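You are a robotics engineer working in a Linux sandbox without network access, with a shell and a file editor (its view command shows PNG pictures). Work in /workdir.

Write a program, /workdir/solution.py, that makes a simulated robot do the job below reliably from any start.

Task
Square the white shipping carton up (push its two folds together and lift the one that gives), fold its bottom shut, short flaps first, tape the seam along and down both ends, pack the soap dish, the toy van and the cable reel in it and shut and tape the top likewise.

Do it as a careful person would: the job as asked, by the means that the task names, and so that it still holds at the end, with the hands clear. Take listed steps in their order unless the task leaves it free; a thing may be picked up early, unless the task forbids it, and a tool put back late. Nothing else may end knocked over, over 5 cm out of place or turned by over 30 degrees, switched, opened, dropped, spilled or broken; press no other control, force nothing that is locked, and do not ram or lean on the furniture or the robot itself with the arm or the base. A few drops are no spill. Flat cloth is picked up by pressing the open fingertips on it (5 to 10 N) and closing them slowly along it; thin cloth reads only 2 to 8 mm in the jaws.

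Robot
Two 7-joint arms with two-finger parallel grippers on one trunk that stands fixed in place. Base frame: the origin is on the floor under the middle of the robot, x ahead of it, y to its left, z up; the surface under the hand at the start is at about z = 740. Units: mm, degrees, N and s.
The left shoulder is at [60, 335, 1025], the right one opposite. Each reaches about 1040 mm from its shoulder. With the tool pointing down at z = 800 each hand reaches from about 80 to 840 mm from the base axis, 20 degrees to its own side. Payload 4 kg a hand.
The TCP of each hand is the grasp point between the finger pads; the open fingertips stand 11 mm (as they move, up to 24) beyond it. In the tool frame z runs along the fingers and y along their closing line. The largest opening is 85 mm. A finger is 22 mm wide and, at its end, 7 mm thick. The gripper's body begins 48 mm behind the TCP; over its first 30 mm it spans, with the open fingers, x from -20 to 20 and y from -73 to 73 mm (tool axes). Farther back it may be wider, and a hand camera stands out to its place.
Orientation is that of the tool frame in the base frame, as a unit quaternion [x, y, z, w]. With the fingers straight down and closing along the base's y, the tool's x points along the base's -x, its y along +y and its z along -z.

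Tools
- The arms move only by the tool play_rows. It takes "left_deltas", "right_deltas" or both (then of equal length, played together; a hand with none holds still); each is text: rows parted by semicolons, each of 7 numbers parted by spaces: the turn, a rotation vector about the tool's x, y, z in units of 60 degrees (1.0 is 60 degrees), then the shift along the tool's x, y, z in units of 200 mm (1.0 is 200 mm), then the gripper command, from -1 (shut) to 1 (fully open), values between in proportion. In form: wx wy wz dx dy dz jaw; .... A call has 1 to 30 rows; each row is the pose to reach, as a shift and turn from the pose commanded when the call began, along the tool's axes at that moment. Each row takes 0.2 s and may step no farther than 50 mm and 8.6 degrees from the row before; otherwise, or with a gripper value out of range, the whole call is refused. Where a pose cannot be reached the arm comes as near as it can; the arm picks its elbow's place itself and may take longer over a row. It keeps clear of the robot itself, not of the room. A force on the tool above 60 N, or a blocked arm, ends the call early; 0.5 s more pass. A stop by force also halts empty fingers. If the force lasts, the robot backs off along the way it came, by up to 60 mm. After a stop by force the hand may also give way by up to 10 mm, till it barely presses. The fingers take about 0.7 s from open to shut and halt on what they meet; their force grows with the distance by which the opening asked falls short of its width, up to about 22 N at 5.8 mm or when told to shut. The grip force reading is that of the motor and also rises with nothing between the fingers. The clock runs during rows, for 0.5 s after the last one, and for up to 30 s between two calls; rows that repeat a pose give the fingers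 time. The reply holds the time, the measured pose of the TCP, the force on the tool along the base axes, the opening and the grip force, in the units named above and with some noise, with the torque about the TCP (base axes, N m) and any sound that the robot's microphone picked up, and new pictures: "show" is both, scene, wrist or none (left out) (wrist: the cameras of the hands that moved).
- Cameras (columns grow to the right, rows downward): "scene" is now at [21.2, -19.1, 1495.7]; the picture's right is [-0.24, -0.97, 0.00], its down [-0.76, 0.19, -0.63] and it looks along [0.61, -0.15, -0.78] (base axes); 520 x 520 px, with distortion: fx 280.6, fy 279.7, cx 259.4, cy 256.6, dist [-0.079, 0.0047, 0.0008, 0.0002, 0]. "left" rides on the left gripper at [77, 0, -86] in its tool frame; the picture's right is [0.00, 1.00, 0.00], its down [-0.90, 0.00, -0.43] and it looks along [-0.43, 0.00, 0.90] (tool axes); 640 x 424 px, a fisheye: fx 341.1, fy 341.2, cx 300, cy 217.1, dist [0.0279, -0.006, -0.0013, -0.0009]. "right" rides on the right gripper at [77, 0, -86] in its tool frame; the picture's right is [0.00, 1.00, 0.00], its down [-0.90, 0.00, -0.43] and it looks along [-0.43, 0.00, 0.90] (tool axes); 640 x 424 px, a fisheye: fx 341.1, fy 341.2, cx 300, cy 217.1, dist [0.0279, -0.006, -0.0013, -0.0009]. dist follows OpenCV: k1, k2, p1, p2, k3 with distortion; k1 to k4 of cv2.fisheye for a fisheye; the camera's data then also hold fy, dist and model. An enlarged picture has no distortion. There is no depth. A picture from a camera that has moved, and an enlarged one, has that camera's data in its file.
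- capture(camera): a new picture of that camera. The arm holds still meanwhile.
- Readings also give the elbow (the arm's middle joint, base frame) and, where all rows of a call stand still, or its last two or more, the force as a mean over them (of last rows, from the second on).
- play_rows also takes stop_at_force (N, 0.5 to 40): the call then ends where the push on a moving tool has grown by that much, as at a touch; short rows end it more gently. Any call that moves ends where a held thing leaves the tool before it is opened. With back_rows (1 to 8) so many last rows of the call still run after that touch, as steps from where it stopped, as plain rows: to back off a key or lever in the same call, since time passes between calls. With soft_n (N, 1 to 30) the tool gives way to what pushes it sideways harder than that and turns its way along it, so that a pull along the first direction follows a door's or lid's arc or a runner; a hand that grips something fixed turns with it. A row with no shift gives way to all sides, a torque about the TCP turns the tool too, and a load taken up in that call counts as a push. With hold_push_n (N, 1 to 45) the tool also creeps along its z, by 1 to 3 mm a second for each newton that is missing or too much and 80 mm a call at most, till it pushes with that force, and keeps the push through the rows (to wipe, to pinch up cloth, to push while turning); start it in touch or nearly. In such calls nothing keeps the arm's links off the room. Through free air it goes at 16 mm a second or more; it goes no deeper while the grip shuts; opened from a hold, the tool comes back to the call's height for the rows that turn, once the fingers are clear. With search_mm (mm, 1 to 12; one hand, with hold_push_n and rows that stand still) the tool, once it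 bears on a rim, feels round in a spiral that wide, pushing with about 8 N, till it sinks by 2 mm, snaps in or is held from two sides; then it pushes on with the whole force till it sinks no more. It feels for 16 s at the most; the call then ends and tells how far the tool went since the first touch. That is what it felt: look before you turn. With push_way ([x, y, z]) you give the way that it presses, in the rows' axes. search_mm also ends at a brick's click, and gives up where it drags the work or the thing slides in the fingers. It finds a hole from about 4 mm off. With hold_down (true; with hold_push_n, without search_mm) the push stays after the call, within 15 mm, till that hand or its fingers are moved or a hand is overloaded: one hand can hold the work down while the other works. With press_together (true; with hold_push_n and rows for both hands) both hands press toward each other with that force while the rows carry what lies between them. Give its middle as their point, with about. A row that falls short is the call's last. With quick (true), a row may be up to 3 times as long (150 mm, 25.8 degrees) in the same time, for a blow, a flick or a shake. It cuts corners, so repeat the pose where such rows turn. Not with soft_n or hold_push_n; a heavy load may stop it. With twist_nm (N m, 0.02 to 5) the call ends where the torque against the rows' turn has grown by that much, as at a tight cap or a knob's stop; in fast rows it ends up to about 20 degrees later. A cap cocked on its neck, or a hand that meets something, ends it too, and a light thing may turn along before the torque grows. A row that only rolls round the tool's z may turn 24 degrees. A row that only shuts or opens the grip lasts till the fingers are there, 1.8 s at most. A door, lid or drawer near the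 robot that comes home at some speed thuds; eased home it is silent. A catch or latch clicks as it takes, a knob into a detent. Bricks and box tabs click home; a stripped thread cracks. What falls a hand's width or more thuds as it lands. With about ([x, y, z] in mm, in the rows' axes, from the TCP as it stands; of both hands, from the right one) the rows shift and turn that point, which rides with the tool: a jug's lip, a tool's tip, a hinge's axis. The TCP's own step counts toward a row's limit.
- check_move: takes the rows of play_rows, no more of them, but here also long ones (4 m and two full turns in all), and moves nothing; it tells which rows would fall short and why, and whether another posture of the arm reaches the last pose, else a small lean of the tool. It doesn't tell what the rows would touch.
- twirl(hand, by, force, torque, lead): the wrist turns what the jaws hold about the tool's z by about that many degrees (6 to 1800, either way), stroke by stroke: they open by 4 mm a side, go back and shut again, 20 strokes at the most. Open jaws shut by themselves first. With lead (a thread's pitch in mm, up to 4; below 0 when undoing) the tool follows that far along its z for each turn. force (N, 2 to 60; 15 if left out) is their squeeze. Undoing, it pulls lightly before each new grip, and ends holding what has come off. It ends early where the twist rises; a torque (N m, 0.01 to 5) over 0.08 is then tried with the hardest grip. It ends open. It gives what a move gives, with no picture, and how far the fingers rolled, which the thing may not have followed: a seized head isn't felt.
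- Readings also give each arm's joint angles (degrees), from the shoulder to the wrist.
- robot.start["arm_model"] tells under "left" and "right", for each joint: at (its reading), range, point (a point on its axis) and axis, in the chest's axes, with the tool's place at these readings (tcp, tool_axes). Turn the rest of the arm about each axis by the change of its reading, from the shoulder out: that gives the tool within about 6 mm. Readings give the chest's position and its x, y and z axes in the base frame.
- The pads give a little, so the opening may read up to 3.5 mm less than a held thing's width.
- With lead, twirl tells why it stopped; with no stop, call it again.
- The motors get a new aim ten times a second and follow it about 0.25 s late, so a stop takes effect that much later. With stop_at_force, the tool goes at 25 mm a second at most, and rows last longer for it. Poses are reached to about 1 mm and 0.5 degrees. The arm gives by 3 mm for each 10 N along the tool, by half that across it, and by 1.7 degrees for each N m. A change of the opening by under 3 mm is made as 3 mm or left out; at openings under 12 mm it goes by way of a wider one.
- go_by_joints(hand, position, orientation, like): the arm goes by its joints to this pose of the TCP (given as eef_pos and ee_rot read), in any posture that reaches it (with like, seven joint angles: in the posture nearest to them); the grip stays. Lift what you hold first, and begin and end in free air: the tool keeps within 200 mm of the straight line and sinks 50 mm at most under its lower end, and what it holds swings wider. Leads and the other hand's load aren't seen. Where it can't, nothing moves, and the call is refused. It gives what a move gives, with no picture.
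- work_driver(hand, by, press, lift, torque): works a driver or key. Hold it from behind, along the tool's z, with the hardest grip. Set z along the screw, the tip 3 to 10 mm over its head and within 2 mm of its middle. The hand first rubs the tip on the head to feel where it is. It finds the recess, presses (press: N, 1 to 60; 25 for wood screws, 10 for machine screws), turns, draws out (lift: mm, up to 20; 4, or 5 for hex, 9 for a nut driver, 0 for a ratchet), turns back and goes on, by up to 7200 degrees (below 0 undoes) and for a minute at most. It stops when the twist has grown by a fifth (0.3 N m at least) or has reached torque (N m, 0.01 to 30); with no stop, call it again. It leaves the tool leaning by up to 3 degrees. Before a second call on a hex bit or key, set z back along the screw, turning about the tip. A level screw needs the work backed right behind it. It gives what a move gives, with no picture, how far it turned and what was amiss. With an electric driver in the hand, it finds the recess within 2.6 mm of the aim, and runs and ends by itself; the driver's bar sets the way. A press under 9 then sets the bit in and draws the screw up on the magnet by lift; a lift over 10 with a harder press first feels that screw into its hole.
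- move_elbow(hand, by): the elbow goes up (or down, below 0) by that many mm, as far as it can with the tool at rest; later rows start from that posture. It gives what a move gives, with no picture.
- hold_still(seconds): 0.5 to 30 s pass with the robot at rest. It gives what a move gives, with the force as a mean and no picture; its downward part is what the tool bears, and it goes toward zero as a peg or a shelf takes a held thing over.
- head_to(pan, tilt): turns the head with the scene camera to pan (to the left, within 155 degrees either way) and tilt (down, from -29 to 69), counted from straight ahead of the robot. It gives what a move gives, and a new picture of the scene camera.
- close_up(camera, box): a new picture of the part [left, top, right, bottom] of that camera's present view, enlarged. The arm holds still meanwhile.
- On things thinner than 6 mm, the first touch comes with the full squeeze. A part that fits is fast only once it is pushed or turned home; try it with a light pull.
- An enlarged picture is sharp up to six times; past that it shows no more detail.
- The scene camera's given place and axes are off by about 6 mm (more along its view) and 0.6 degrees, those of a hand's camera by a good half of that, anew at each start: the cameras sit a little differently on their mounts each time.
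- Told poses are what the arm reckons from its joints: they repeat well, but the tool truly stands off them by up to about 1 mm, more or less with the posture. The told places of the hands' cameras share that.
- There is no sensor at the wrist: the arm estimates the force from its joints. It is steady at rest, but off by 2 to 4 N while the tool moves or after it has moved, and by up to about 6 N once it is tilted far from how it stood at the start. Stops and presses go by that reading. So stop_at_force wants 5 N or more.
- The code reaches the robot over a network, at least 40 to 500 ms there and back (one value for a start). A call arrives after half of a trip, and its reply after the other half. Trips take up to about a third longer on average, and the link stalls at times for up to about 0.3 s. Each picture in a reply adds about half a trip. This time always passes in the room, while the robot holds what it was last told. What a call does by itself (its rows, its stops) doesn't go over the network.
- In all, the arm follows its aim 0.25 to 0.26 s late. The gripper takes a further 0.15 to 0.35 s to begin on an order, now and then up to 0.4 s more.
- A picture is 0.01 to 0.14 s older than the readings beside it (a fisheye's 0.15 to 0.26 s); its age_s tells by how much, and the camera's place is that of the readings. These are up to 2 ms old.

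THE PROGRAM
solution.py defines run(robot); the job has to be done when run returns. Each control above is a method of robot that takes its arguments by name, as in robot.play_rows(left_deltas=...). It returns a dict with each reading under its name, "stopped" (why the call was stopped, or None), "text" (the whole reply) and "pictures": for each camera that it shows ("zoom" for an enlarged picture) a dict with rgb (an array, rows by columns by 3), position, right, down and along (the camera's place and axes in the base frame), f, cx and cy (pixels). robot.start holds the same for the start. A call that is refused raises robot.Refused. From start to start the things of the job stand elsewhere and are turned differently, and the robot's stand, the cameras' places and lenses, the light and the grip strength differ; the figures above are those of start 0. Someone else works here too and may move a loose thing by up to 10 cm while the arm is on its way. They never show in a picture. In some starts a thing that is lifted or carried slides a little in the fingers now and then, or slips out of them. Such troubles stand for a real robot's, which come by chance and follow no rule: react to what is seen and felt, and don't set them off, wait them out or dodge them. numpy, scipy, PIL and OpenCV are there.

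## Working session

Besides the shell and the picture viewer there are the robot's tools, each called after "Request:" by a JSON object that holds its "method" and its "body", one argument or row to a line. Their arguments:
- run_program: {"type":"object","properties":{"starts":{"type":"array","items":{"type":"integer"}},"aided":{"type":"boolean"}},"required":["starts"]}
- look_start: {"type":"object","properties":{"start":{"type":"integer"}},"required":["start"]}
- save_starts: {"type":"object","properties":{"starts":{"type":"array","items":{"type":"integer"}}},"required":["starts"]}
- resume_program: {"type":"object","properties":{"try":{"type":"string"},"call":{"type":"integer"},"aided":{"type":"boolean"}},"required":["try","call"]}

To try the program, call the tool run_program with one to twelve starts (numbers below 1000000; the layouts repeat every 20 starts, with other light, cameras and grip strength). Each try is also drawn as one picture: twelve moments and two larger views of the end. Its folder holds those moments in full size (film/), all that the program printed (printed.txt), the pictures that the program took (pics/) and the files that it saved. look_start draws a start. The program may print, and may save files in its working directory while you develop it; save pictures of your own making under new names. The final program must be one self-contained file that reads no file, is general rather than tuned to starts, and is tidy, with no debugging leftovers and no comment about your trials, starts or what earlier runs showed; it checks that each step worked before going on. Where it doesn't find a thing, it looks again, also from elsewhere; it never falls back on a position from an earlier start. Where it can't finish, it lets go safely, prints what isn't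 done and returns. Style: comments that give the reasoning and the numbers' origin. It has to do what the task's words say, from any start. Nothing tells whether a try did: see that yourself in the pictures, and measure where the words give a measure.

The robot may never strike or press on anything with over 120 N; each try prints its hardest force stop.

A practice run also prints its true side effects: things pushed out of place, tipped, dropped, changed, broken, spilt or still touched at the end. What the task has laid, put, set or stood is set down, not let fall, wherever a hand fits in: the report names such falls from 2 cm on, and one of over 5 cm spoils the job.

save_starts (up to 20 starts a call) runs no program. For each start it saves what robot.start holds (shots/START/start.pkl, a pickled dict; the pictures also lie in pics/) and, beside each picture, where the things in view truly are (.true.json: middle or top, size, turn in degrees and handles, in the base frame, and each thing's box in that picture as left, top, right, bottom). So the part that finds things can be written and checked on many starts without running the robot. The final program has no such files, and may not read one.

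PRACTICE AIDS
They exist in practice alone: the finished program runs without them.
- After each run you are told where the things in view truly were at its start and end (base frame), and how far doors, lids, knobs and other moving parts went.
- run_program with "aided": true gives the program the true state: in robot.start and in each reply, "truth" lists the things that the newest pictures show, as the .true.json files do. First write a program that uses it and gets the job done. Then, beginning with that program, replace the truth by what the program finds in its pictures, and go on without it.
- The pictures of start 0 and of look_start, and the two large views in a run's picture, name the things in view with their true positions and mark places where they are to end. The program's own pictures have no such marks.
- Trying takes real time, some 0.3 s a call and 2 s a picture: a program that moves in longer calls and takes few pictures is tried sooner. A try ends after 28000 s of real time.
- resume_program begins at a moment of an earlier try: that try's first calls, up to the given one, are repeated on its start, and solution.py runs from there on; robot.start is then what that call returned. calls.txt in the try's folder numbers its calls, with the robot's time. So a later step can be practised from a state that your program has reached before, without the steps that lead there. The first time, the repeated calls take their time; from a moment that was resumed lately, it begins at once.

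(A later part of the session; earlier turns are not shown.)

```bash
cd /workdir; grep -n -E "STEP|TROUBLE|LOC|FAIL|OK|TEXT|PRINT" runs/049_start41/log.txt | cut -c1-260 | head -150; cat runs/049_start41/printed.txt | head -30
```

```text
8:  LOC 1 Tube 1 guess [420 150 90 2] seen [383.7 163.9 89.1 5.8] 0.96 err [-2.3 11.7 0.1 5.8]
9:  LOC 2 tape gun 1 guess [460 420 0] seen [448.7 458.6 355.0] 1.00 err [1.7 19.6 361.0]
10:  LOC 3 soap dish 1 guess [500 -250 0] seen [549.1 -276.3 59.2] 1.00 err [3.1 6.7 180.2]
11:  LOC 4 toy van 1 guess [500 -250 0] seen [478.3 -233.4 61.0] 0.84 err [5.3 5.6 182.0]
12:  LOC 5 cable reel 1 guess [500 -250 0] seen [413.1 -196.0 0.8] 1.00 err [4.1 5.0 121.8]
16:  LOC 6 Tube 1 guess [384 164 89 6] seen [383.7 163.9 89.1 5.7] 0.98 err [-2.3 11.6 0.1 5.7]
18:  LOC 7 Tube 2 guess [384 164 89 6] seen [384.7 152.5 88.5 4.2] 0.62 err [-1.3 0.3 -0.5 2.2]
20:   TEXT 21 stopped in row 1 (left hand): the force on the tool changed by as much as was asked; the commanded pose now lies on the row's line, as far along as the tool got
31:  LOC 8 Tube 1 guess [383 83 89 90] seen [389.2 90.2 89.4 92.7] 0.88 err [2.2 7.2 -0.6 0.8]
35:  LOC 9 Lying 121.5 2 guess [389 90 89] seen [385.5 82.8 89.3] 0.70
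40:  LOC 10 Lying 121.5 2 guess [455 105 90] seen [456.6 104.8 91.1] 0.71
45:  LOC 11 Lying 121.5 2 guess [455 105 90] seen [455.2 39.7 92.0] 0.37 err [-43.8 -68.1 1.0]
46:  LOC 12 Box 121.5 0 0 2 guess [455 105 90] seen [453.6 105.3 90.3] 0.84 err [-0.5 0.9 -0.7]
50:  LOC 13 Box 121.5 0 0 2 guess [455 105 90] seen [453.9 105.8 92.4] 0.67 err [-0.2 1.3 1.4]
56:  LOC 14 Box 121.5 90 0 2 guess [455 105 90] seen [452.5 104.3 91.1] 0.64 err [-1.6 0.5 -0.9]
61:  LOC 15 Box 121.5 90 0 2 guess [410 60 42] seen [408.5 60.3 43.3] 0.62 err [-1.0 1.8 -0.7]
75:  LOC 16 tape gun 1 guess [449 459 355] seen [445.5 438.8 354.5] 1.00 err [-1.5 -0.2 360.5]
83:  LOC 17 tape gun 1 guess [0 0 20 0] seen [-0.2 5.5 0.8 7.0] 0.91
85:   TEXT 100 stopped in row 8 (right hand): the force on the tool changed by as much as was asked; the commanded pose now lies on the row's line, as far along as the tool got
92:  LOC 18 tape gun 1 guess [0 0 20 0] seen [4.6 6.9 39.1 0.8] 0.88
95:  LOC 19 Box 121.5 90 50 1 guess [410 60 42] seen [406.3 57.6 44.4] 0.79 err [-5.3 1.1 -0.6]
103:   TEXT 120 heard: rip
105:   TEXT 121 heard: rip
107:   TEXT 122 heard: rip
116:   TEXT 130 heard: rip
118:   TEXT 131 heard: rip
120:   TEXT 132 heard: rip
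122:   TEXT 133 heard: rip
125:   TEXT 135 heard: rip, rip
127:   TEXT 136 heard: rip
129:   TEXT 137 heard: rip
131:   TEXT 138 heard: rip
133:   TEXT 139 heard: rip
137:   TEXT 142 heard: rip
145:   TEXT 149 heard: rip
147:   TEXT 150 heard: rip
149:   TEXT 151 heard: rip
152:   TEXT 153 heard: snap
163:   TEXT 163 heard: thud, thud / stopped (left hand): the held thing left the tool; the commanded pose is now the measured one
165:   TEXT 164 heard: thud
179:  LOC 20 Box 121.5 90 90 2 guess [410 60 42] seen [291.5 94.3 8.2] 0.12 err [-330.1 355.6 3.2]
181:  LOC 21 Box 121.5 90 90 1 guess [410 60 42] seen [490.2 -87.4 66.8] 0.25 err [-131.4 173.9 61.8]
183:  LOC 22 Box 121.5 90 90 1 guess [410 60 42] seen [487.5 -86.4 67.6] 0.25 err [-134.1 174.9 62.6]
185:  LOC 23 Box 121.5 90 90 1 guess [410 60 42] seen [496.1 -85.1 66.4] 0.25 err [-125.5 176.2 61.4]
187:  LOC 24 Box 121.5 90 90 1 guess [410 60 42] seen [501.9 -84.1 58.3] 0.51 err [-119.7 177.2 53.3]
189:  LOC 25 Box 121.5 90 90 2 guess [502 -84 58] seen [601.6 -153.1 83.9] 0.25 err [-20.1 108.2 78.9]
191:  LOC 26 Box 121.5 90 90 2 guess [602 -153 84] seen [641.7 -205.9 89.7] 0.27 err [20.1 55.4 84.7]
193:  LOC 27 Box 121.5 90 90 2 guess [642 -206 90] seen [599.4 -197.2 88.6] 0.32 err [-22.2 64.1 83.6]
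195:  LOC 28 Box 121.5 90 90 2 guess [599 -197 89] seen [600.8 -155.7 88.9] 0.33 err [-20.8 105.6 83.9]
196:!! TROUBLE 211 attempt:1615 tape:1363 is_taped:1346 approach:700 the carton does not stay in one place
201:  LOC 29 Box 121.5 90 90 2 guess [410 60 42] seen [376.5 -61.7 21.0] 0.14 err [-245.2 199.6 16.0]
203:  LOC 30 Box 121.5 90 90 1 guess [410 60 42] seen [490.2 -87.6 66.7] 0.25 err [-131.4 173.7 61.7]
205:  LOC 31 Box 121.5 90 90 1 guess [410 60 42] seen [487.2 -86.2 67.8] 0.25 err [-134.4 175.1 62.8]
207:  LOC 32 Box 121.5 90 90 1 guess [410 60 42] seen [496.2 -84.9 66.4] 0.25 err [-125.4 176.4 61.4]
209:  LOC 33 Box 121.5 90 90 1 guess [410 60 42] seen [502.1 -83.8 58.3] 0.51 err [-119.5 177.4 53.3]
211:  LOC 34 Box 121.5 90 90 2 guess [502 -84 58] seen [626.7 -189.3 35.6] 0.23 err [5.1 72.0 30.6]
212:   TEXT 238 left hand out of reach, approached as far as the arm can: row 6 (row 6: joint 6 at its end (1 is at the shoulder); short by 28.0 mm and 0.0 degrees)
213:!! TROUBLE 238 approach:691 travel:630 go:1661 go:568 left hand out of reach, approached as far as the arm can: row 6 (row 6: joint 6 at its end (1 is at the shoulder); short by 28.0 mm and 0.0 degrees)
227:   TEXT 251 left hand out of reach, approached as far as the arm can: row 12 (row 12: joint 6 at its end (1 is at the shoulder); short by 28.0 mm and 0.0 degrees)
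228:!! TROUBLE 251 approach:691 travel:634 go:1661 go:568 left hand out of reach, approached as far as the arm can: row 12 (row 12: joint 6 at its end (1 is at the shoulder); short by 28.0 mm and 0.0 degrees)
230:   TEXT 252 left hand out of reach, approached as far as the arm can: row 1 (row 1: joint 6 at its end (1 is at the shoulder); short by 6.0 mm and 0.0 degrees)
231:!! TROUBLE 252 clear_up:1596 retreat:653 go:1661 go:568 left hand out of reach, approached as far as the arm can: row 1 (row 1: joint 6 at its end (1 is at the shoulder); short by 6.0 mm and 0.0 degrees)
236:  LOC 35 Box 121.5 90 90 2 guess [410 60 42] seen [294.1 40.8 41.7] 0.12 err [-327.5 302.1 36.7]
238:  LOC 36 Box 121.5 90 90 1 guess [410 60 42] seen [489.7 -87.2 67.1] 0.25 err [-131.9 174.1 62.1]
240:  LOC 37 Box 121.5 90 90 1 guess [410 60 42] seen [487.2 -86.3 67.8] 0.24 err [-134.4 175.0 62.8]
242:  LOC 38 Box 121.5 90 90 1 guess [410 60 42] seen [496.0 -85.0 66.5] 0.25 err [-125.6 176.3 61.5]
244:  LOC 39 Box 121.5 90 90 1 guess [410 60 42] seen [501.9 -83.2 58.4] 0.51 err [-119.7 178.1 53.4]
246:  LOC 40 Box 121.5 90 90 2 guess [502 -83 58] seen [623.5 -186.1 28.7] 0.25 err [1.9 75.2 23.7]
247:   TEXT 278 left hand out of reach, approached as far as the arm can: row 7 (row 7: joint 6 at its end (1 is at the shoulder); short by 35.0 mm and 0.0 degrees)
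248:!! TROUBLE 278 approach:691 travel:630 go:1661 go:568 left hand out of reach, approached as far as the arm can: row 7 (row 7: joint 6 at its end (1 is at the shoulder); short by 35.0 mm and 0.0 degrees)
261:   TEXT 290 left hand out of reach, approached as far as the arm can: row 12 (row 12: joint 6 at its end (1 is at the shoulder); short by 35.0 mm and 0.0 degrees)
262:!! TROUBLE 290 approach:691 travel:634 go:1661 go:568 left hand out of reach, approached as far as the arm can: row 12 (row 12: joint 6 at its end (1 is at the shoulder); short by 35.0 mm and 0.0 degrees)
264:   TEXT 291 left hand out of reach, approached as far as the arm can: row 1 (row 1: joint 6 at its end (1 is at the shoulder); short by 6.0 mm and 0.0 degrees)
265:!! TROUBLE 291 clear_up:1596 retreat:653 go:1661 go:568 left hand out of reach, approached as far as the arm can: row 1 (row 1: joint 6 at its end (1 is at the shoulder); short by 6.0 mm and 0.0 degrees)
270:  LOC 41 Box 121.5 90 90 2 guess [410 60 42] seen [294.8 41.4 41.6] 0.13 err [-326.8 302.7 36.6]
272:  LOC 42 Box 121.5 90 90 1 guess [410 60 42] seen [490.3 -87.2 66.9] 0.25 err [-131.3 174.1 61.9]
274:  LOC 43 Box 121.5 90 90 1 guess [410 60 42] seen [487.2 -86.0 67.8] 0.24 err [-134.4 175.2 62.8]
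276:  LOC 44 Box 121.5 90 90 1 guess [410 60 42] seen [495.4 -84.8 66.5] 0.23 err [-126.2 176.4 61.5]
278:  LOC 45 Box 121.5 90 90 1 guess [410 60 42] seen [502.1 -84.1 58.2] 0.51 err [-119.6 177.1 53.2]
280:  LOC 46 Box 121.5 90 90 2 guess [502 -84 58] seen [625.7 -190.6 36.5] 0.25 err [4.1 70.7 31.5]
281:   TEXT 317 left hand out of reach, approached as far as the arm can: row 6 (row 6: joint 6 at its end (1 is at the shoulder); short by 41.0 mm and 0.0 degrees)
282:!! TROUBLE 317 approach:691 travel:630 go:1661 go:568 left hand out of reach, approached as far as the arm can: row 6 (row 6: joint 6 at its end (1 is at the shoulder); short by 41.0 mm and 0.0 degrees)
296:   TEXT 330 left hand out of reach, approached as far as the arm can: row 13 (row 13: joint 6 at its end (1 is at the shoulder); short by 43.0 mm and 0.0 degrees)
297:!! TROUBLE 330 approach:691 travel:634 go:1661 go:568 left hand out of reach, approached as far as the arm can: row 13 (row 13: joint 6 at its end (1 is at the shoulder); short by 43.0 mm and 0.0 degrees)
299:   TEXT 331 left hand out of reach, approached as far as the arm can: row 1 (row 1: joint 6 at its end (1 is at the shoulder); short by 6.0 mm and 0.0 degrees)
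300:!! TROUBLE 331 clear_up:1596 retreat:653 go:1661 go:568 left hand out of reach, approached as far as the arm can: row 1 (row 1: joint 6 at its end (1 is at the shoulder); short by 6.0 mm and 0.0 degrees)
305:  LOC 47 Box 121.5 90 90 2 guess [410 60 42] seen [295.0 41.6 41.5] 0.13 err [-326.6 302.9 36.5]
307:  LOC 48 Box 121.5 90 90 1 guess [410 60 42] seen [490.1 -87.2 67.0] 0.24 err [-131.5 174.1 62.0]
309:  LOC 49 Box 121.5 90 90 1 guess [410 60 42] seen [487.2 -86.1 67.8] 0.24 err [-134.4 175.2 62.8]
311:  LOC 50 Box 121.5 90 90 1 guess [410 60 42] seen [495.7 -84.8 66.4] 0.23 err [-125.9 176.4 61.4]
313:  LOC 51 Box 121.5 90 90 1 guess [410 60 42] seen [501.8 -84.3 58.2] 0.51 err [-119.9 177.0 53.2]
315:  LOC 52 Box 121.5 90 90 2 guess [502 -84 58] seen [622.3 -184.2 25.8] 0.27 err [0.7 77.1 20.8]
316:   TEXT 357 left hand out of reach, approached as far as the arm can: row 7 (row 7: joint 6 at its end (1 is at the shoulder); short by 40.0 mm and 0.0 degrees)
317:!! TROUBLE 357 approach:691 travel:630 go:1661 go:568 left hand out of reach, approached as far as the arm can: row 7 (row 7: joint 6 at its end (1 is at the shoulder); short by 40.0 mm and 0.0 degrees)
330:   TEXT 369 left hand out of reach, approached as far as the arm can: row 12 (row 12: joint 6 at its end (1 is at the shoulder); short by 41.0 mm and 0.0 degrees)
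331:!! TROUBLE 369 approach:691 travel:634 go:1661 go:568 left hand out of reach, approached as far as the arm can: row 12 (row 12: joint 6 at its end (1 is at the shoulder); short by 41.0 mm and 0.0 degrees)
333:   TEXT 370 left hand out of reach, approached as far as the arm can: row 1 (row 1: joint 6 at its end (1 is at the shoulder); short by 7.0 mm and 0.0 degrees)
334:!! TROUBLE 370 clear_up:1596 retreat:653 go:1661 go:568 left hand out of reach, approached as far as the arm can: row 1 (row 1: joint 6 at its end (1 is at the shoulder); short by 7.0 mm and 0.0 degrees)
339:  LOC 53 Box 121.5 90 90 2 guess [410 60 42] seen [294.7 40.9 41.9] 0.12 err [-326.9 302.2 36.9]
341:  LOC 54 Box 121.5 90 90 1 guess [410 60 42] seen [490.3 -87.4 67.0] 0.24 err [-131.4 173.9 62.0]
343:  LOC 55 Box 121.5 90 90 1 guess [410 60 42] seen [487.2 -86.3 67.8] 0.25 err [-134.4 175.0 62.8]
345:  LOC 56 Box 121.5 90 90 1 guess [410 60 42] seen [495.8 -84.8 66.4] 0.23 err [-125.9 176.5 61.4]
347:  LOC 57 Box 121.5 90 90 1 guess [410 60 42] seen [501.8 -84.0 58.4] 0.51 err [-119.8 177.3 53.4]
349:  LOC 58 Box 121.5 90 90 2 guess [502 -84 58] seen [594.0 -140.2 34.6] 0.20 err [-27.6 121.1 29.6]
350:   TEXT 396 left hand out of reach, approached as far as the arm can: row 6 (row 6: joint 6 at its end (1 is at the shoulder); short by 26.0 mm and 0.0 degrees)
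351:!! TROUBLE 396 approach:691 travel:630 go:1661 go:568 left hand out of reach, approached as far as the arm can: row 6 (row 6: joint 6 at its end (1 is at the shoulder); short by 26.0 mm and 0.0 degrees)
364:   TEXT 408 left hand out of reach, approached as far as the arm can: row 12 (row 12: joint 6 at its end (1 is at the shoulder); short by 26.0 mm and 0.0 degrees)
365:!! TROUBLE 408 approach:691 travel:634 go:1661 go:568 left hand out of reach, approached as far as the arm can: row 12 (row 12: joint 6 at its end (1 is at the shoulder); short by 26.0 mm and 0.0 degrees)
367:   TEXT 409 left hand out of reach, approached as far as the arm can: row 1 (row 1: joint 6 at its end (1 is at the shoulder); short by 7.0 mm and 0.0 degrees)
368:!! TROUBLE 409 clear_up:1596 retreat:653 go:1661 go:568 left hand out of reach, approached as far as the arm can: row 1 (row 1: joint 6 at its end (1 is at the shoulder); short by 7.0 mm and 0.0 degrees)
374:  LOC 59 Box 121.5 90 90 2 guess [410 60 42] seen [294.6 40.3 41.5] 0.12 err [-327.1 301.6 36.5]
376:  LOC 60 Box 121.5 90 90 1 guess [410 60 42] seen [490.4 -87.5 66.7] 0.26 err [-131.2 173.8 61.7]
378:  LOC 61 Box 121.5 90 90 1 guess [410 60 42] seen [487.1 -86.3 67.8] 0.25 err [-134.5 175.0 62.8]
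380:  LOC 62 Box 121.5 90 90 1 guess [410 60 42] seen [495.6 -84.7 66.5] 0.23 err [-126.0 176.6 61.5]
382:  LOC 63 Box 121.5 90 90 1 guess [410 60 42] seen [502.1 -84.6 58.2] 0.51 err [-119.5 176.7 53.2]
384:  LOC 64 Box 121.5 90 90 2 guess [502 -85 58] seen [622.2 -186.6 27.0] 0.26 err [0.6 74.7 22.0]
385:   TEXT 437 left hand out of reach, approached as far as the arm can: row 7 (row 7: joint 6 at its end (1 is at the shoulder); short by 39.0 mm and 0.0 degrees)
386:!! TROUBLE 437 approach:691 travel:630 go:1661 go:568 left hand out of reach, approached as far as the arm can: row 7 (row 7: joint 6 at its end (1 is at the shoulder); short by 39.0 mm and 0.0 degrees)
399:   TEXT 449 left hand out of reach, approached as far as the arm can: row 12 (row 12: joint 6 at its end (1 is at the shoulder); short by 39.0 mm and 0.0 degrees)
400:!! TROUBLE 449 approach:691 travel:634 go:1661 go:568 left hand out of reach, approached as far as the arm can: row 12 (row 12: joint 6 at its end (1 is at the shoulder); short by 39.0 mm and 0.0 degrees)
402:   TEXT 450 left hand out of reach, approached as far as the arm can: row 1 (row 1: joint 6 at its end (1 is at the shoulder); short by 7.0 mm and 0.0 degrees)
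403:!! TROUBLE 450 clear_up:1596 retreat:653 go:1661 go:568 left hand out of reach, approached as far as the arm can: row 1 (row 1: joint 6 at its end (1 is at the shoulder); short by 7.0 mm and 0.0 degrees)
408:  LOC 65 Box 121.5 90 90 2 guess [410 60 42] seen [293.7 40.1 42.4] 0.12 err [-327.9 301.4 37.4]
410:  LOC 66 Box 121.5 90 90 1 guess [410 60 42] seen [490.1 -87.2 67.0] 0.25 err [-131.5 174.1 62.0]
412:  LOC 67 Box 121.5 90 90 1 guess [410 60 42] seen [487.4 -86.4 67.7] 0.24 err [-134.2 174.9 62.7]
414:  LOC 68 Box 121.5 90 90 1 guess [410 60 42] seen [495.8 -84.8 66.5] 0.23 err [-125.8 176.5 61.5]
416:  LOC 69 Box 121.5 90 90 1 guess [410 60 42] seen [501.8 -83.8 58.3] 0.51 err [-119.8 177.5 53.3]
418:  LOC 70 Box 121.5 90 90 2 guess [502 -84 58] seen [626.6 -189.5 35.6] 0.23 err [5.0 71.8 30.6]
419:   TEXT 476 left hand out of reach, approached as far as the arm can: row 6 (row 6: joint 6 at its end (1 is at the shoulder); short by 26.0 mm and 0.0 degrees)
420:!! TROUBLE 476 approach:691 travel:630 go:1661 go:568 left hand out of reach, approached as far as the arm can: row 6 (row 6: joint 6 at its end (1 is at the shoulder); short by 26.0 mm and 0.0 degrees)
434:   TEXT 489 left hand out of reach, approached as far as the arm can: row 12 (row 12: joint 6 at its end (1 is at the shoulder); short by 28.0 mm and 0.0 degrees)
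435:!! TROUBLE 489 approach:691 travel:634 go:1661 go:568 left hand out of reach, approached as far as the arm can: row 12 (row 12: joint 6 at its end (1 is at the shoulder); short by 28.0 mm and 0.0 degrees)
437:FAIL 5 tape the bottom
439:   TEXT 491 left hand out of reach, approached as far as the arm can: row 1 (row 1: joint 6 at its end (1 is at the shoulder); short by 6.0 mm and 0.0 degrees)
440:!! TROUBLE 491 clear_up:1596 retreat:653 go:1661 go:568 left hand out of reach, approached as far as the arm can: row 1 (row 1: joint 6 at its end (1 is at the shoulder); short by 6.0 mm and 0.0 degrees)
Trouble: the carton does not stay in one place
Trouble: left hand out of reach, approached as far as the arm can: row 12 (row 12: joint 6 at its end (1 is at the shoulder); short by 28.0 mm and 0.0 degrees)
Trouble: left hand out of reach, approached as far as the arm can: row 12 (row 12: joint 6 at its end (1 is at the shoulder); short by 35.0 mm and 0.0 degrees)
Trouble: left hand out of reach, approached as far as the arm can: row 13 (row 13: joint 6 at its end (1 is at the shoulder); short by 43.0 mm and 0.0 degrees)
Trouble: left hand out of reach, approached as far as the arm can: row 12 (row 12: joint 6 at its end (1 is at the shoulder); short by 41.0 mm and 0.0 degrees)
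Trouble: left hand out of reach, approached as far as the arm can: row 12 (row 12: joint 6 at its end (1 is at the shoulder); short by 26.0 mm and 0.0 degrees)
Trouble: left hand out of reach, approached as far as the arm can: row 12 (row 12: joint 6 at its end (1 is at the shoulder); short by 39.0 mm and 0.0 degrees)
Trouble: left hand out of reach, approached as far as the arm can: row 12 (row 12: joint 6 at its end (1 is at the shoulder); short by 28.0 mm and 0.0 degrees)
FAIL 5 tape the bottom
```

```bash
cd /workdir; cat src/i_job.py; cat src/e_scene.py
```

```text
# ---------------------------------------------------------------- the job

class Job:
    def __init__(self, robot):
        self.hands = Hands(robot)
        self.scene = Scene(self.hands)
        self.carton = Carton(self.hands, self.scene)
        self.gun = TapeGun(self.hands, self.scene, self.carton)
        self.packer = Packer(self.hands, self.scene, self.carton)
        self.berths, self.fold_offset = {}, 0

    def survey(self):
        """Finds the things, and bare table to work on."""
        def seen_or_found(thing, guess):
            place = locate([view], thing, guess, 280)
            return self.scene.find(thing, guess) if place is None else place

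        # The guesses only centre the search: the gun is on the left, the goods on the right.
        flat = self.carton.place = self.scene.find(self.carton.shape, vec(420, 150, 90, 2))
        view, = self.hands.look("scene")
        self.gun.home = seen_or_found(GUN, vec(460, 420, 0))
        self.packer.places = {thing: seen_or_found(thing, vec(500, -250, 0)) for thing in PACKING}
        # Turning needs the wrists 260 mm from the shoulders, and the carton square to them.
        x, y = free_spot(view, flat, (455, 105), (455, 465), range(55, 136, 10), (80, 130, 150))
        self.berths["square"] = vec(x, y, 90)
        # For taping it stands aslant. Straighter, the gun's handle would meet the right arm;
        # more aslant, the left wrist would meet its shoulder. The gun needs room behind.
        x, y = free_spot(view, flat, (410, 60), range(390, 451, 10), range(40, 131, 10),
                         (100, 200, 120))
        self.berths["aslant"] = vec(x, y, np.interp(y, (60, 130), (42, 49)))
        # The board may lie close to the right fold; the finger goes where there is room.
        origin, along, across = table_frame(flat)
        beside = origin + block(range(-295, -254, 5), range(-25, 26, 5), (0,)) @ [along, across, Z]
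        self.fold_offset = min((0, 20, -20, 40, -40), key=lambda offset: clutter(
            view, flat, beside[None] + across * offset).sum())

    def steps(self):
        """Each step's name, the berth at which the carton stands for it, and its action."""
        def shut_and_tape(end):
            return [(f"fold the short {end} flaps", "square", carton.fold_short_flaps),
                    (f"fold the long {end} flaps", "aslant", carton.shut_long_flaps),
                    (f"tape the {end}", "aslant", self.gun.tape)]

        carton, turn = self.carton, self.carton.quarter_turn
        return [("find the things", None, self.survey),
                ("square the carton", None, lambda: carton.square(self.fold_offset)),
                ("stand it bottom up", "square", partial(turn, Box(OPEN, 0, 0), away=True)),
                *shut_and_tape("bottom"),
                ("lay it down", "square", partial(turn, Lying(SHUT), away=False)),
                ("stand it top up", "square", partial(turn, Box(SHUT, 0, 0), away=False)),
                ("spread the top flaps", "square", carton.spread_long_flaps),
                *((f"pack the {thing.name}", "square", partial(self.packer.pack, thing))
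                  for thing in PACKING),
                *shut_and_tape("top"),
                ("take the hands away", None, partial(self.hands.park, *HANDS))]

    def clear_up(self):
        """After a mishap: frees the hands, puts back what they still hold, and parks them."""
        hands, self.carton.berth = self.hands, None
        hands.laden = {hand for hand in hands.laden if hands.grip(hand, 0) > 10}
        hands.retreat()
        if "right" in hands.laden:
            self.packer.put_back()
        hands.park("right")
        if "left" in hands.laden:
            self.gun.put_back()
        hands.park("left")
        if not self.gun.at_home:
            GunRescue(hands, self.scene).bring_to(self.gun.home)
            self.gun.at_home = True

    def attempt(self, berth, action):
        """Tries a step up to eight times. Returns whether it worked."""
        for failures in range(8):
            try:
                if failures:
                    self.clear_up()
                if berth:
                    self.carton.bring_to(self.berths[berth])
                action()
                return True
            except Trouble as trouble:
                print(f"Trouble: {trouble}")
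        return False


def run(robot):
    job = Job(robot)
    steps = job.steps()
    for number, (_, berth, action) in enumerate(steps):
        if not job.attempt(berth, action):
            with suppress(Trouble):
                job.clear_up()
            print("Not done: " + "; ".join(name for name, _, _ in steps[number:]) + ".")
            return
    print("The carton is packed, and shut and taped at both ends.")
# ---------------------------------------------------------------- keeping track of things

class Scene:
    """Finds things, and checks before each grasp that they are still where they were."""

    def __init__(self, hands):
        self.hands = hands
        self.views = []         # from the hands, at the last approach

    def overview(self, pan=5):
        self.hands.park(*(hand for hand in HANDS if hand not in self.hands.laden))
        self.hands.call("head_to", pan=pan, tilt=58)
        return self.hands.look("scene")

    def find(self, thing, guess, reach=280):
        """Looks with the head: ahead, to either side, and then together with the hands."""
        for pan in (5, 30, -25):
            place = locate(self.overview(pan), thing, guess, reach)
            if place is not None:
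                return place
        hand = "left" if guess[1] > 0 else "right"
        if hand not in self.hands.laden:
            above = vec(np.clip(guess[0], 380, 560), guess[1], TABLE + 380)
            self.hands.travel({hand: Pose(above, tool_axes(-Z, X), 85)})
            place = locate(self.hands.look(hand), thing, guess, reach)
        if place is None:
            raise Trouble(f"the {thing.name} is not to be seen")
        return place

    def approach(self, thing, place, stance):
        """Brings hands to stance(place), and returns the place that their cameras show.
        If the thing has been moved meanwhile, the hands follow it. Glare can wash out half
        of its outline; once the head has seen it there too, the rest will do."""
        enough = thing.enough
        for _ in range(5):
            poses = stance(place)
            self.hands.travel(poses)
            self.views = self.hands.look(*poses)
            seen, share = fit(self.views, thing, place, 120)
            if share <= enough:
                place, enough = self.find(thing, place, 150), thing.enough / 2
            elif np.linalg.norm(seen[:2] - place[:2]) < 25:
                return seen
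            else:
                place = seen
        raise Trouble(f"the {thing.name} does not stay in one place")


def clutter(view, flat_place, points):
    """Which points of the table are taken by anything but the flat carton."""
    origin, along, across = table_frame(flat_place)
    on_carton = ((abs((points - origin) @ along + SIDE) < END + SIDE + 12)
                 & (abs((points - origin) @ across) < OPEN + 12))
    return ~on_carton & ~(view.sample("wood", points) > 0.5)


def free_spot(view, flat_place, wanted, xs, ys, room):
    """Of the spots at xs and ys, the one next to the wanted one that has bare table
    round it. Room is (to the front, to the back, to either side)."""
    spots = block(xs, ys, (TABLE,))
    patch = block(range(-room[0], room[1] + 1, 10), range(-room[2], room[2] + 1, 10), (0,))
    taken = clutter(view, flat_place, spots[:, None] + patch).mean(axis=1)
    return spots[np.argmin(3000 * taken + np.linalg.norm(spots[:, :2] - wanted, axis=1)), :2]
```

```bash
cd /workdir; sed -n 148,180p runs/049_start41/log.txt | cut -c1-260; ls runs/049_start41 runs/049_start41/film
```

```text
150 t305 roll | L p[608 233 1016] e[2.0 3.6 -1.6] F[5.9 2.3 -2.8] M[1.1 -0.8 -0.2] w22 q[124 -67 108 86 -11 57 31]
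   TEXT 151 heard: rip
151 t307 roll | L p[608 234 998] e[1.5 3.9 -1.1] F[6.5 1.8 -2.8] M[0.9 -0.8 -0.3] w22 q[124 -69 109 86 -11 56 33]
152 t308 cut | L p[592 218 1016] e[0.8 2.3 -1.3] F[4.8 2.7 -4.4] M[0.8 -0.7 -0.4] w22 q[122 -63 106 92 -9 50 34]
   TEXT 153 heard: snap
153 t310 cut | L p[575 204 1031] e[1.6 3.3 -2.1] F[5.9 2.9 -3.5] M[0.9 -0.7 -0.3] w22 q[120 -57 104 99 -8 43 35]
154 t312 lay_strip | L p[568 196 1174] e[0.0 1.2 -1.4] F[2.6 0.7 -3.8] M[0.3 -0.1 -0.3] w22 q[115 -38 94 90 -9 53 31]
155 t314 lay_strip | R p[358 13 1012] e[0.4 0.1 0.7] F[-1.0 0.6 -2.0] M[-0.3 -0.2 0.0] w70 q[21 28 -44 85 19 75 -24]
156 t317 travel | R p[389 -390 1150] e[-0.0 0.9 -0.1] F[0.5 1.6 -2.1] M[-0.3 0.1 0.1] w70 q[-26 5 -18 82 2 95 2]
157 t318 unwind | L p[568 196 1228] e[0.5 1.3 -1.9] F[2.2 0.9 -3.7] M[0.2 -0.2 -0.4] w22 q[116 -35 93 82 -9 60 27]
158 t319 JOINTS left [542 229 1267] [104 -32 83 82 -8 63 24]
159 t321 JOINTS left [512 252 1293] [92 -28 74 82 -8 66 24]
160 t322 JOINTS left [486 265 1310] [80 -25 64 82 -7 68 21]
161 t323 JOINTS left [465 273 1314] [69 -23 55 82 -5 71 19]
162 t325 JOINTS left [448 278 1312] [58 -20 45 81 -4 74 16]
   TEXT 163 heard: thud, thud / stopped (left hand): the held thing left the tool; the commanded pose is now the measured one
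163 t326 JOINTS left [449 278 1310] [58 -19 46 82 -4 74 16]
   TEXT 164 heard: thud
164 t328 JOINTS left [431 288 1279] [32 -13 24 82 -3 79 13]
165 t329 JOINTS left [428 298 1257] [21 -10 16 82 -1 82 10]
166 t330 JOINTS left [424 311 1233] [9 -7 6 82 -0 84 8]
167 t331 JOINTS left [419 328 1208] [-2 -3 -3 82 1 87 6]
168 t333 JOINTS left [412 347 1186] [-3 -1 -2 82 2 90 4]
169 t334 JOINTS left [402 369 1166] [-24 3 -20 82 3 92 2]
170 t336 JOINTS left [389 391 1150] [-36 6 -30 82 4 95 0]
171 t342 travel | L p[452 421 911] e[-0.4 -0.4 0.3] F[0.0 -0.1 0.3] M[0.1 0.0 0.0] w0 q[-20 22 -10 106 5 52 -166]
172 t349 put_back | L p[404 425 772] e[-0.5 -0.3 -0.1] F[0.9 0.0 -0.1] M[0.1 0.2 -0.1] w0 q[-14 34 3 123 -3 22 -156]
173 t350 grip | L p[404 426 772] e[-0.5 0.0 0.1] F[1.2 -0.2 -0.1] M[0.1 0.2 -0.1] w56 q[-14 34 2 123 -3 23 -155]
175 t352 put_back | L p[404 426 892] e[-0.3 0.2 0.4] F[1.0 0.2 0.4] M[0.1 0.2 -0.0] w56 q[-12 18 6 116 -3 45 -156]
176 t358 travel | L p[389 391 1151] e[0.2 -0.1 -0.0] F[1.9 0.2 0.4] M[0.2 0.2 -0.1] w56 q[-14 5 -4 83 1 95 3]
177 t364 travel | L p[522 160 1041] e[0.3 -0.1 -0.1] F[1.2 -0.5 0.8] M[0.2 0.2 -0.1] w85 q[8 32 -9 65 -8 91 -57] | R p[296 -41 1042] e[-1.1 0.9 0.6] F[-0.6 2.9 -1.8] M[-0.3 -0.3 -0.0] w85 q[11 1 -42 109 4 56 140]
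  LOC 20 Box 121.5 90 90 2 guess [410 60 42] seen [291.5 94.3 8.2] 0.12 err [-330.1 355.6 3.2]
181 t372 travel | L p[389 391 1151] e[-0.0 0.2 0.2] F[0.6 -1.0 0.5] M[0.2 0.1 -0.1] w85 q[-16 5 -6 83 1 95 3] | R p[390 -390 1150] e[0.8 0.8 -0.9] F[-0.6 1.5 -2.9] M[-0.2 -0.1 0.1] w85 q[-24 5 -15 82 2 95 2]
runs/049_start41:
calls.txt
film
film.png
loc001.pkl
loc002.pkl
loc003.pkl
loc004.pkl
loc005.pkl
loc006.pkl
loc007.pkl
loc008.pkl
loc009.pkl
loc010.pkl
loc011.pkl
loc012.pkl
loc013.pkl
loc014.pkl
loc015.pkl
loc016.pkl
loc017.pkl
loc018.pkl
loc019.pkl
loc020.pkl
loc021.pkl
loc022.pkl
loc023.pkl
loc024.pkl
loc025.pkl
loc026.pkl
loc027.pkl
loc028.pkl
loc029.pkl
loc030.pkl
loc031.pkl
loc032.pkl
loc033.pkl
loc034.pkl
loc035.pkl
loc036.pkl
loc037.pkl
loc038.pkl
loc039.pkl
loc040.pkl
loc041.pkl
loc042.pkl
loc043.pkl
loc044.pkl
loc045.pkl
loc046.pkl
loc047.pkl
loc048.pkl
loc049.pkl
loc050.pkl
loc051.pkl
loc052.pkl
loc053.pkl
loc054.pkl
loc055.pkl
loc056.pkl
loc057.pkl
loc058.pkl
loc059.pkl
loc060.pkl
loc061.pkl
loc062.pkl
loc063.pkl
loc064.pkl
loc065.pkl
loc066.pkl
loc067.pkl
loc068.pkl
loc069.pkl
loc070.pkl
log.txt
pics
printed.txt
solution.py
state01.pkl
state02.pkl
state03.pkl
state04.pkl
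state05.pkl

runs/049_start41/film:
00_0s.png
01_110s.png
02_374s.png
03_423s.png
04_532s.png
05_590s.png
06_642s.png
07_689s.png
08_708s.png
09_756s.png
10_762s.png
11_801s.png
```

View /workdir/runs/049_start41/film.png

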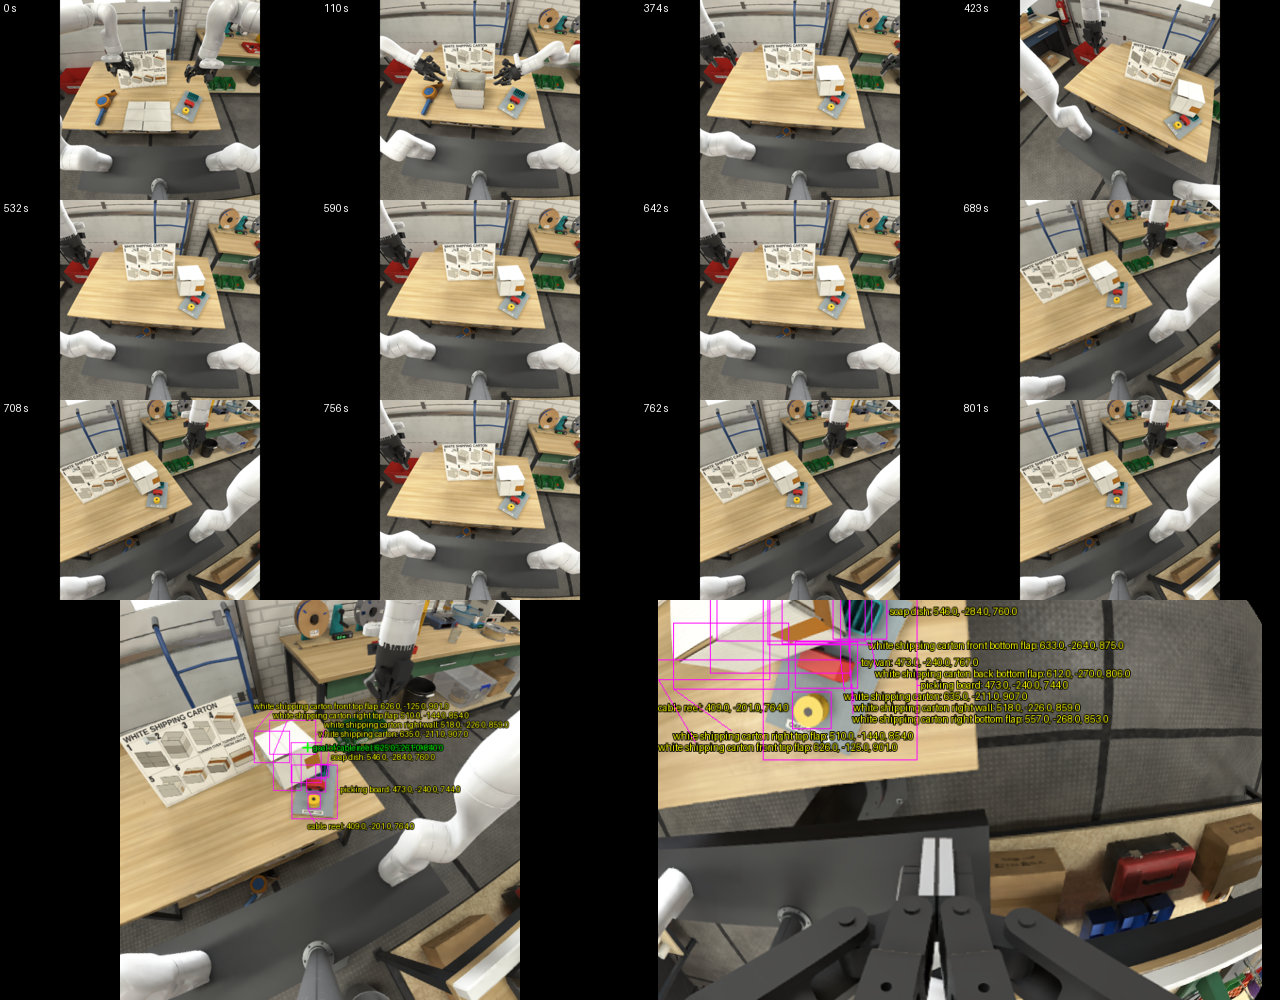

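```bash
cd /workdir; cat src/d_motion.py
```

```text
# ---------------------------------------------------------------- motion

Pose = namedtuple("Pose", "position axes opening")      # of a hand's TCP

SHOULDER = {"left": vec(60, 335, 1025), "right": vec(60, -335, 1025)}
HIGH = TABLE + 310      # here the fingers clear the open carton (243) and the leaflet (265)
PAD = 11                # half a finger's width
ROW_TIME, ROW_TURN, ROWS = 0.2, 8.3, 30     # the limits of play_rows, less a margin
WRIST, REACH = 310, 690     # from the wrist to the TCP, and to the shoulder (735 when straight)
# The hand high up at its own side, the elbow up and outward. Both arms' joints read alike.
USUAL_JOINTS = (-38, 6, -32, 82, 4, 95, 0)


def fingertip(opening):
    """How far the fingertips stand beyond the TCP. They swing on links of 57 mm."""
    return np.sqrt(57 ** 2 - max(opening / 2 - 6.3, 0) ** 2) - 33


def tips_at(point, axes, opening=0, edge=0):
    """The pose with the fingertips at a point: their middle, or with edge = +1 or -1
    their edge on the camera's side or on the other."""
    return Pose(point - axes @ vec(edge * PAD, 0, fingertip(opening)), axes, opening)


def leaning(toward, tilt, camera):
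    """Tool axes: fingers down, the wrist leaning one way, the camera on a given side."""
    c, s = cos_sin(tilt)
    return tool_axes(-Z * c - toward * s, camera)


def moved(pose, by):
    return pose._replace(position=pose.position + by)


def all_moved(poses, by):
    return {hand: moved(pose, by) for hand, pose in poses.items()}


def apart(pose, other):
    """In mm and in degrees."""
    return (np.linalg.norm(other.position - pose.position),
            np.linalg.norm(turn_of(pose.axes.T @ other.axes)))


def lifted(hand, pose, height):
    """The pose raised to a height, and drawn in as far as the arm's reach calls for."""
    pose = moved(pose, Z * max(0, height - pose.position[2]))
    x, y, z = pose.position - WRIST * pose.axes[:, 2] - SHOULDER[hand]
    excess = np.hypot(x, y) - np.sqrt(max(REACH ** 2 - z ** 2, 0))
    return moved(pose, -max(0, excess) * unit(vec(x, y, 0)))


def camera_side(hand, point, wanted):
    """The heading next to the wanted one that a hand's camera can take at a point.
    The last joint meets its stops where the camera faces the arm's own shoulder."""
    off = wrap(wanted - heading_of(SHOULDER[hand] - point))
    return wanted + np.copysign(max(0, 35 - abs(off)), off)


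def between(start, end, speed, roll=0):
    """A function from 0..1 to the poses on the way, and the rows that the way needs.
    Of the two ways to roll the hand about its fingers it takes the one nearer to roll."""
    _, _, z, w = Rotation.from_matrix(start.axes.T @ end.axes).as_quat()
    roll += wrap(np.degrees(2 * np.arctan2(z, w)) - roll)
    swing = turn_of(start.axes.T @ end.axes @ turn_by(-roll * Z))
    shift = end.position - start.position
    rows = max(np.linalg.norm(shift) / (speed * ROW_TIME),
               np.hypot(np.linalg.norm(swing), roll) / ROW_TURN)

    def pose_at(t):
        axes = start.axes @ turn_by(t * swing) @ turn_by(t * roll * Z)
        return Pose(start.position + t * shift, axes, end.opening)

    return pose_at, max(1, int(np.ceil(rows - 1e-3)))


class Hands:
    """Moves the hands from pose to pose, and keeps the robot's latest readings."""

    def __init__(self, robot):
        self.robot, self.readings = robot, dict(robot.start)
        self.aim = {hand: self.pose(hand) for hand in HANDS}    # as last commanded
        self.laden = set()      # the hands that hold something in their jaws
        self.heard = ""         # all sounds so far
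        self.camera_error = {hand: self.calibrate(hand) for hand in HANDS}
        self.camera_error["scene"] = vec(0, 0, 0)

    def calibrate(self, hand):
        """A hand's camera may sit 10 mm off its told place. The open fingers in its first
        picture show by how much, along that picture's axes."""
        view, fingers = View(self.robot.start["pictures"][hand]), Fingers(self.pose(hand))
        shift, share = refine([view], fingers, refine([view], fingers, vec(0, 0, 0))[0])
        return view.axes @ fingers.hand.axes @ shift * (share > fingers.enough)

    def call(self, control, **arguments):
        try:
            reply = getattr(self.robot, control)(**arguments)
        except self.robot.Refused as refusal:
            raise Trouble(f"{control} was refused: {refusal}") from refusal
        self.readings.update(reply)
        self.heard += "".join(re.findall(r"heard:(.*)", reply["text"]))
        return reply

    def read(self, hand, name):
        return np.array(self.readings[f"{hand}_{name}"], float)

    def pose(self, hand):
        axes = Rotation.from_quat(self.read(hand, "ee_rot")).as_matrix()
        return Pose(self.read(hand, "eef_pos"), axes, float(self.read(hand, "grip_width")))

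    def held_back(self, hand):
        """How far the hand stands off its aim. The arm is a spring of about 1.6 N/mm."""
        return self.read(hand, "eef_pos") - self.aim[hand].position

    def resync(self, hand):
        self.aim[hand] = self.pose(hand)._replace(opening=self.aim[hand].opening)

    def wait(self, seconds):
        self.call("hold_still", seconds=seconds)

    def look(self, *cameras):
        self.wait(0.5)      # a picture is up to 0.26 s older than its camera's place
        return [View(self.call("capture", camera=name)["pictures"][name], self.camera_error[name])
                for name in cameras]

    def rows_through(self, stations):
        used = [hand for hand in HANDS if any(hand in s for s in stations if isinstance(s, dict))]
        rows, speed = [{hand: self.aim[hand] for hand in used}], 200
        for station in stations:
            if isinstance(station, dict):
                ways = {hand: between(pose, station.get(hand, pose), speed)
                        for hand, pose in rows[-1].items()}
                count = max(needed for _, needed in ways.values())
                rows += [{hand: pose_at((k + 1) / count) for hand, (pose_at, _) in ways.items()}
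                         for k in range(count)]
            else:
                speed = station
        return rows[1:]

    def deltas(self, hand, rows):
        start = self.aim[hand]
        return ";".join(" ".join(f"{value:.5f}" for value in (
            *turn_of(start.axes.T @ row[hand].axes) / 60,
            *(row[hand].position - start.position) @ start.axes / 200,
            np.clip(row[hand].opening / 42.5 - 1, -1, 1))) for row in rows)

    def go(self, *stations, **options):
        """Moves through stations, each a dict of poses by hand. A number among them sets
        the speed in mm/s from there on. Returns whether stop_at_force ended the move."""
        rows = self.rows_through(stations)
        while rows:
            batch = rows[:ROWS]
            deltas = {f"{hand}_deltas": self.deltas(hand, batch) for hand in batch[0]}
            reply = self.call("play_rows", **deltas, **options)
            self.aim.update(batch[-1])
            stop = reply["stopped"] or "".join(re.findall(r".*out of reach.*", reply["text"]))
            if not stop:
                rows = rows[ROWS:]
                continue
            for hand in HANDS:      # a stop makes the measured poses the commanded ones
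                self.resync(hand)
            if "as much as was asked" in stop:
                return True
            if "left the tool" not in stop:
                raise (OutOfReach if "out of reach" in stop else Trouble)(stop)
            if any(f"{hand} hand" in stop for hand in self.laden):
                raise Trouble(stop)
            # Half-open fingers that stop pressing on card are taken for a lost grip.
            rows = self.rows_through(rows[int(re.search(r"row (\d+)", stop)[1]) - 1:])
        return False

    def grip(self, hand, opening):
        """Opens or shuts a hand, and returns the opening that it came to."""
        self.go({hand: self.aim[hand]._replace(opening=opening)})
        self.wait(0.5)
        return self.pose(hand).opening

    def pose_from(self, hand, joints):
        """The pose that goes with some joint angles, by the robot's own model of the arm."""
        arm = self.robot.start["arm_model"][hand]
        position, axes = np.array(arm["tcp"]), np.transpose(arm["tool_axes"])
        for k in reversed(range(len(joints))):
            turn = turn_by(np.multiply(arm["axis"][k], joints[k] - arm["at"][k]))
            position, axes = arm["point"][k] + turn @ (position - arm["point"][k]), turn @ axes
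        chest = np.transpose(self.readings["chest axes"])
        return Pose(self.readings["chest position"] + chest @ position, chest @ axes,
                    self.aim[hand].opening)

    def unwind(self, hand, height=HIGH + 100):
        """Leads an arm that the rows have wound up back to its usual posture, high above
        the table. go_by_joints may find no long way, least of all past a straight wrist.
        So it gets steps of 12 degrees, and after a refusal the next one."""
        with suppress(OutOfReach):
            self.go(240, {hand: lifted(hand, self.aim[hand], height)})
        start = self.read(hand, "joint angles")
        count = int(abs(start - USUAL_JOINTS).max() / 12) + 1
        for joints in np.linspace(start, USUAL_JOINTS, count + 1)[1:]:
            pose = self.pose_from(hand, joints)
            with suppress(Trouble):
                self.call("go_by_joints", hand=hand, position=pose.position.tolist(),
                          orientation=Rotation.from_matrix(pose.axes).as_quat().tolist(),
                          like=joints.tolist())
                self.aim[hand] = pose

    def roll_needed(self, hand, goal):
        """The roll to a pose that doesn't take the camera past the last joint's stops."""
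        def rolled(pose, elbow):
            x, y, _ = (elbow - pose.position) @ pose.axes
            return -heading_of((x, y)) % 360

        usual_elbow = SHOULDER[hand] * vec(2.5, 1.15, 1.3)      # above it, a little out
        return rolled(goal, usual_elbow) - rolled(self.aim[hand], self.read(hand, "elbow"))

    def way_over(self, goals, height):
        """Stations up to a height, across, and down to the goals."""
        up = {hand: lifted(hand, self.aim[hand], height) for hand in goals}
        ways = {hand: between(up[hand], lifted(hand, goal, height), 235,
                              self.roll_needed(hand, goal)) for hand, goal in goals.items()}
        count = max(needed for _, needed in ways.values())
        return [up, *({hand: pose_at((k + 1) / count) for hand, (pose_at, _) in ways.items()}
                      for k in range(count)), goals]

    def travel(self, goals, height=HIGH):
        """Takes the hands to their goals; by way of a safe height, unless these are near."""
        near = all(max(apart(self.aim[hand], goal)) < 30 for hand, goal in goals.items())
        try:
            self.go(240, *([goals] if near else self.way_over(goals, height)))
        except OutOfReach:      # a joint has met its stop
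            for hand in goals:
                self.unwind(hand, max(height, HIGH) + 60)
            self.go(240, *self.way_over(goals, height))
        # After a stop the robot's own aim isn't quite known. In free air it shows.
        for hand in goals:
            mm, degrees = apart(self.pose(hand), self.aim[hand])
            if mm > 2.5 or degrees > 1.5:
                self.wait(0.5)
                self.resync(hand)
                self.go({hand: goals[hand]})

    def park(self, *hands):
        """Out of the head camera's way and of each other's, and in the usual posture."""
        self.travel({hand: self.pose_from(hand, USUAL_JOINTS) for hand in hands})
        for hand in hands:
            if abs(self.read(hand, "joint angles") - USUAL_JOINTS).max() > 30:
                self.unwind(hand)

    def retreat(self):
        """Draws each hand back along its fingers, which frees it from any contact."""
        with suppress(OutOfReach):
            self.go(60, {hand: moved(pose, -40 * pose.axes[:, 2])
                         for hand, pose in self.aim.items()})
```

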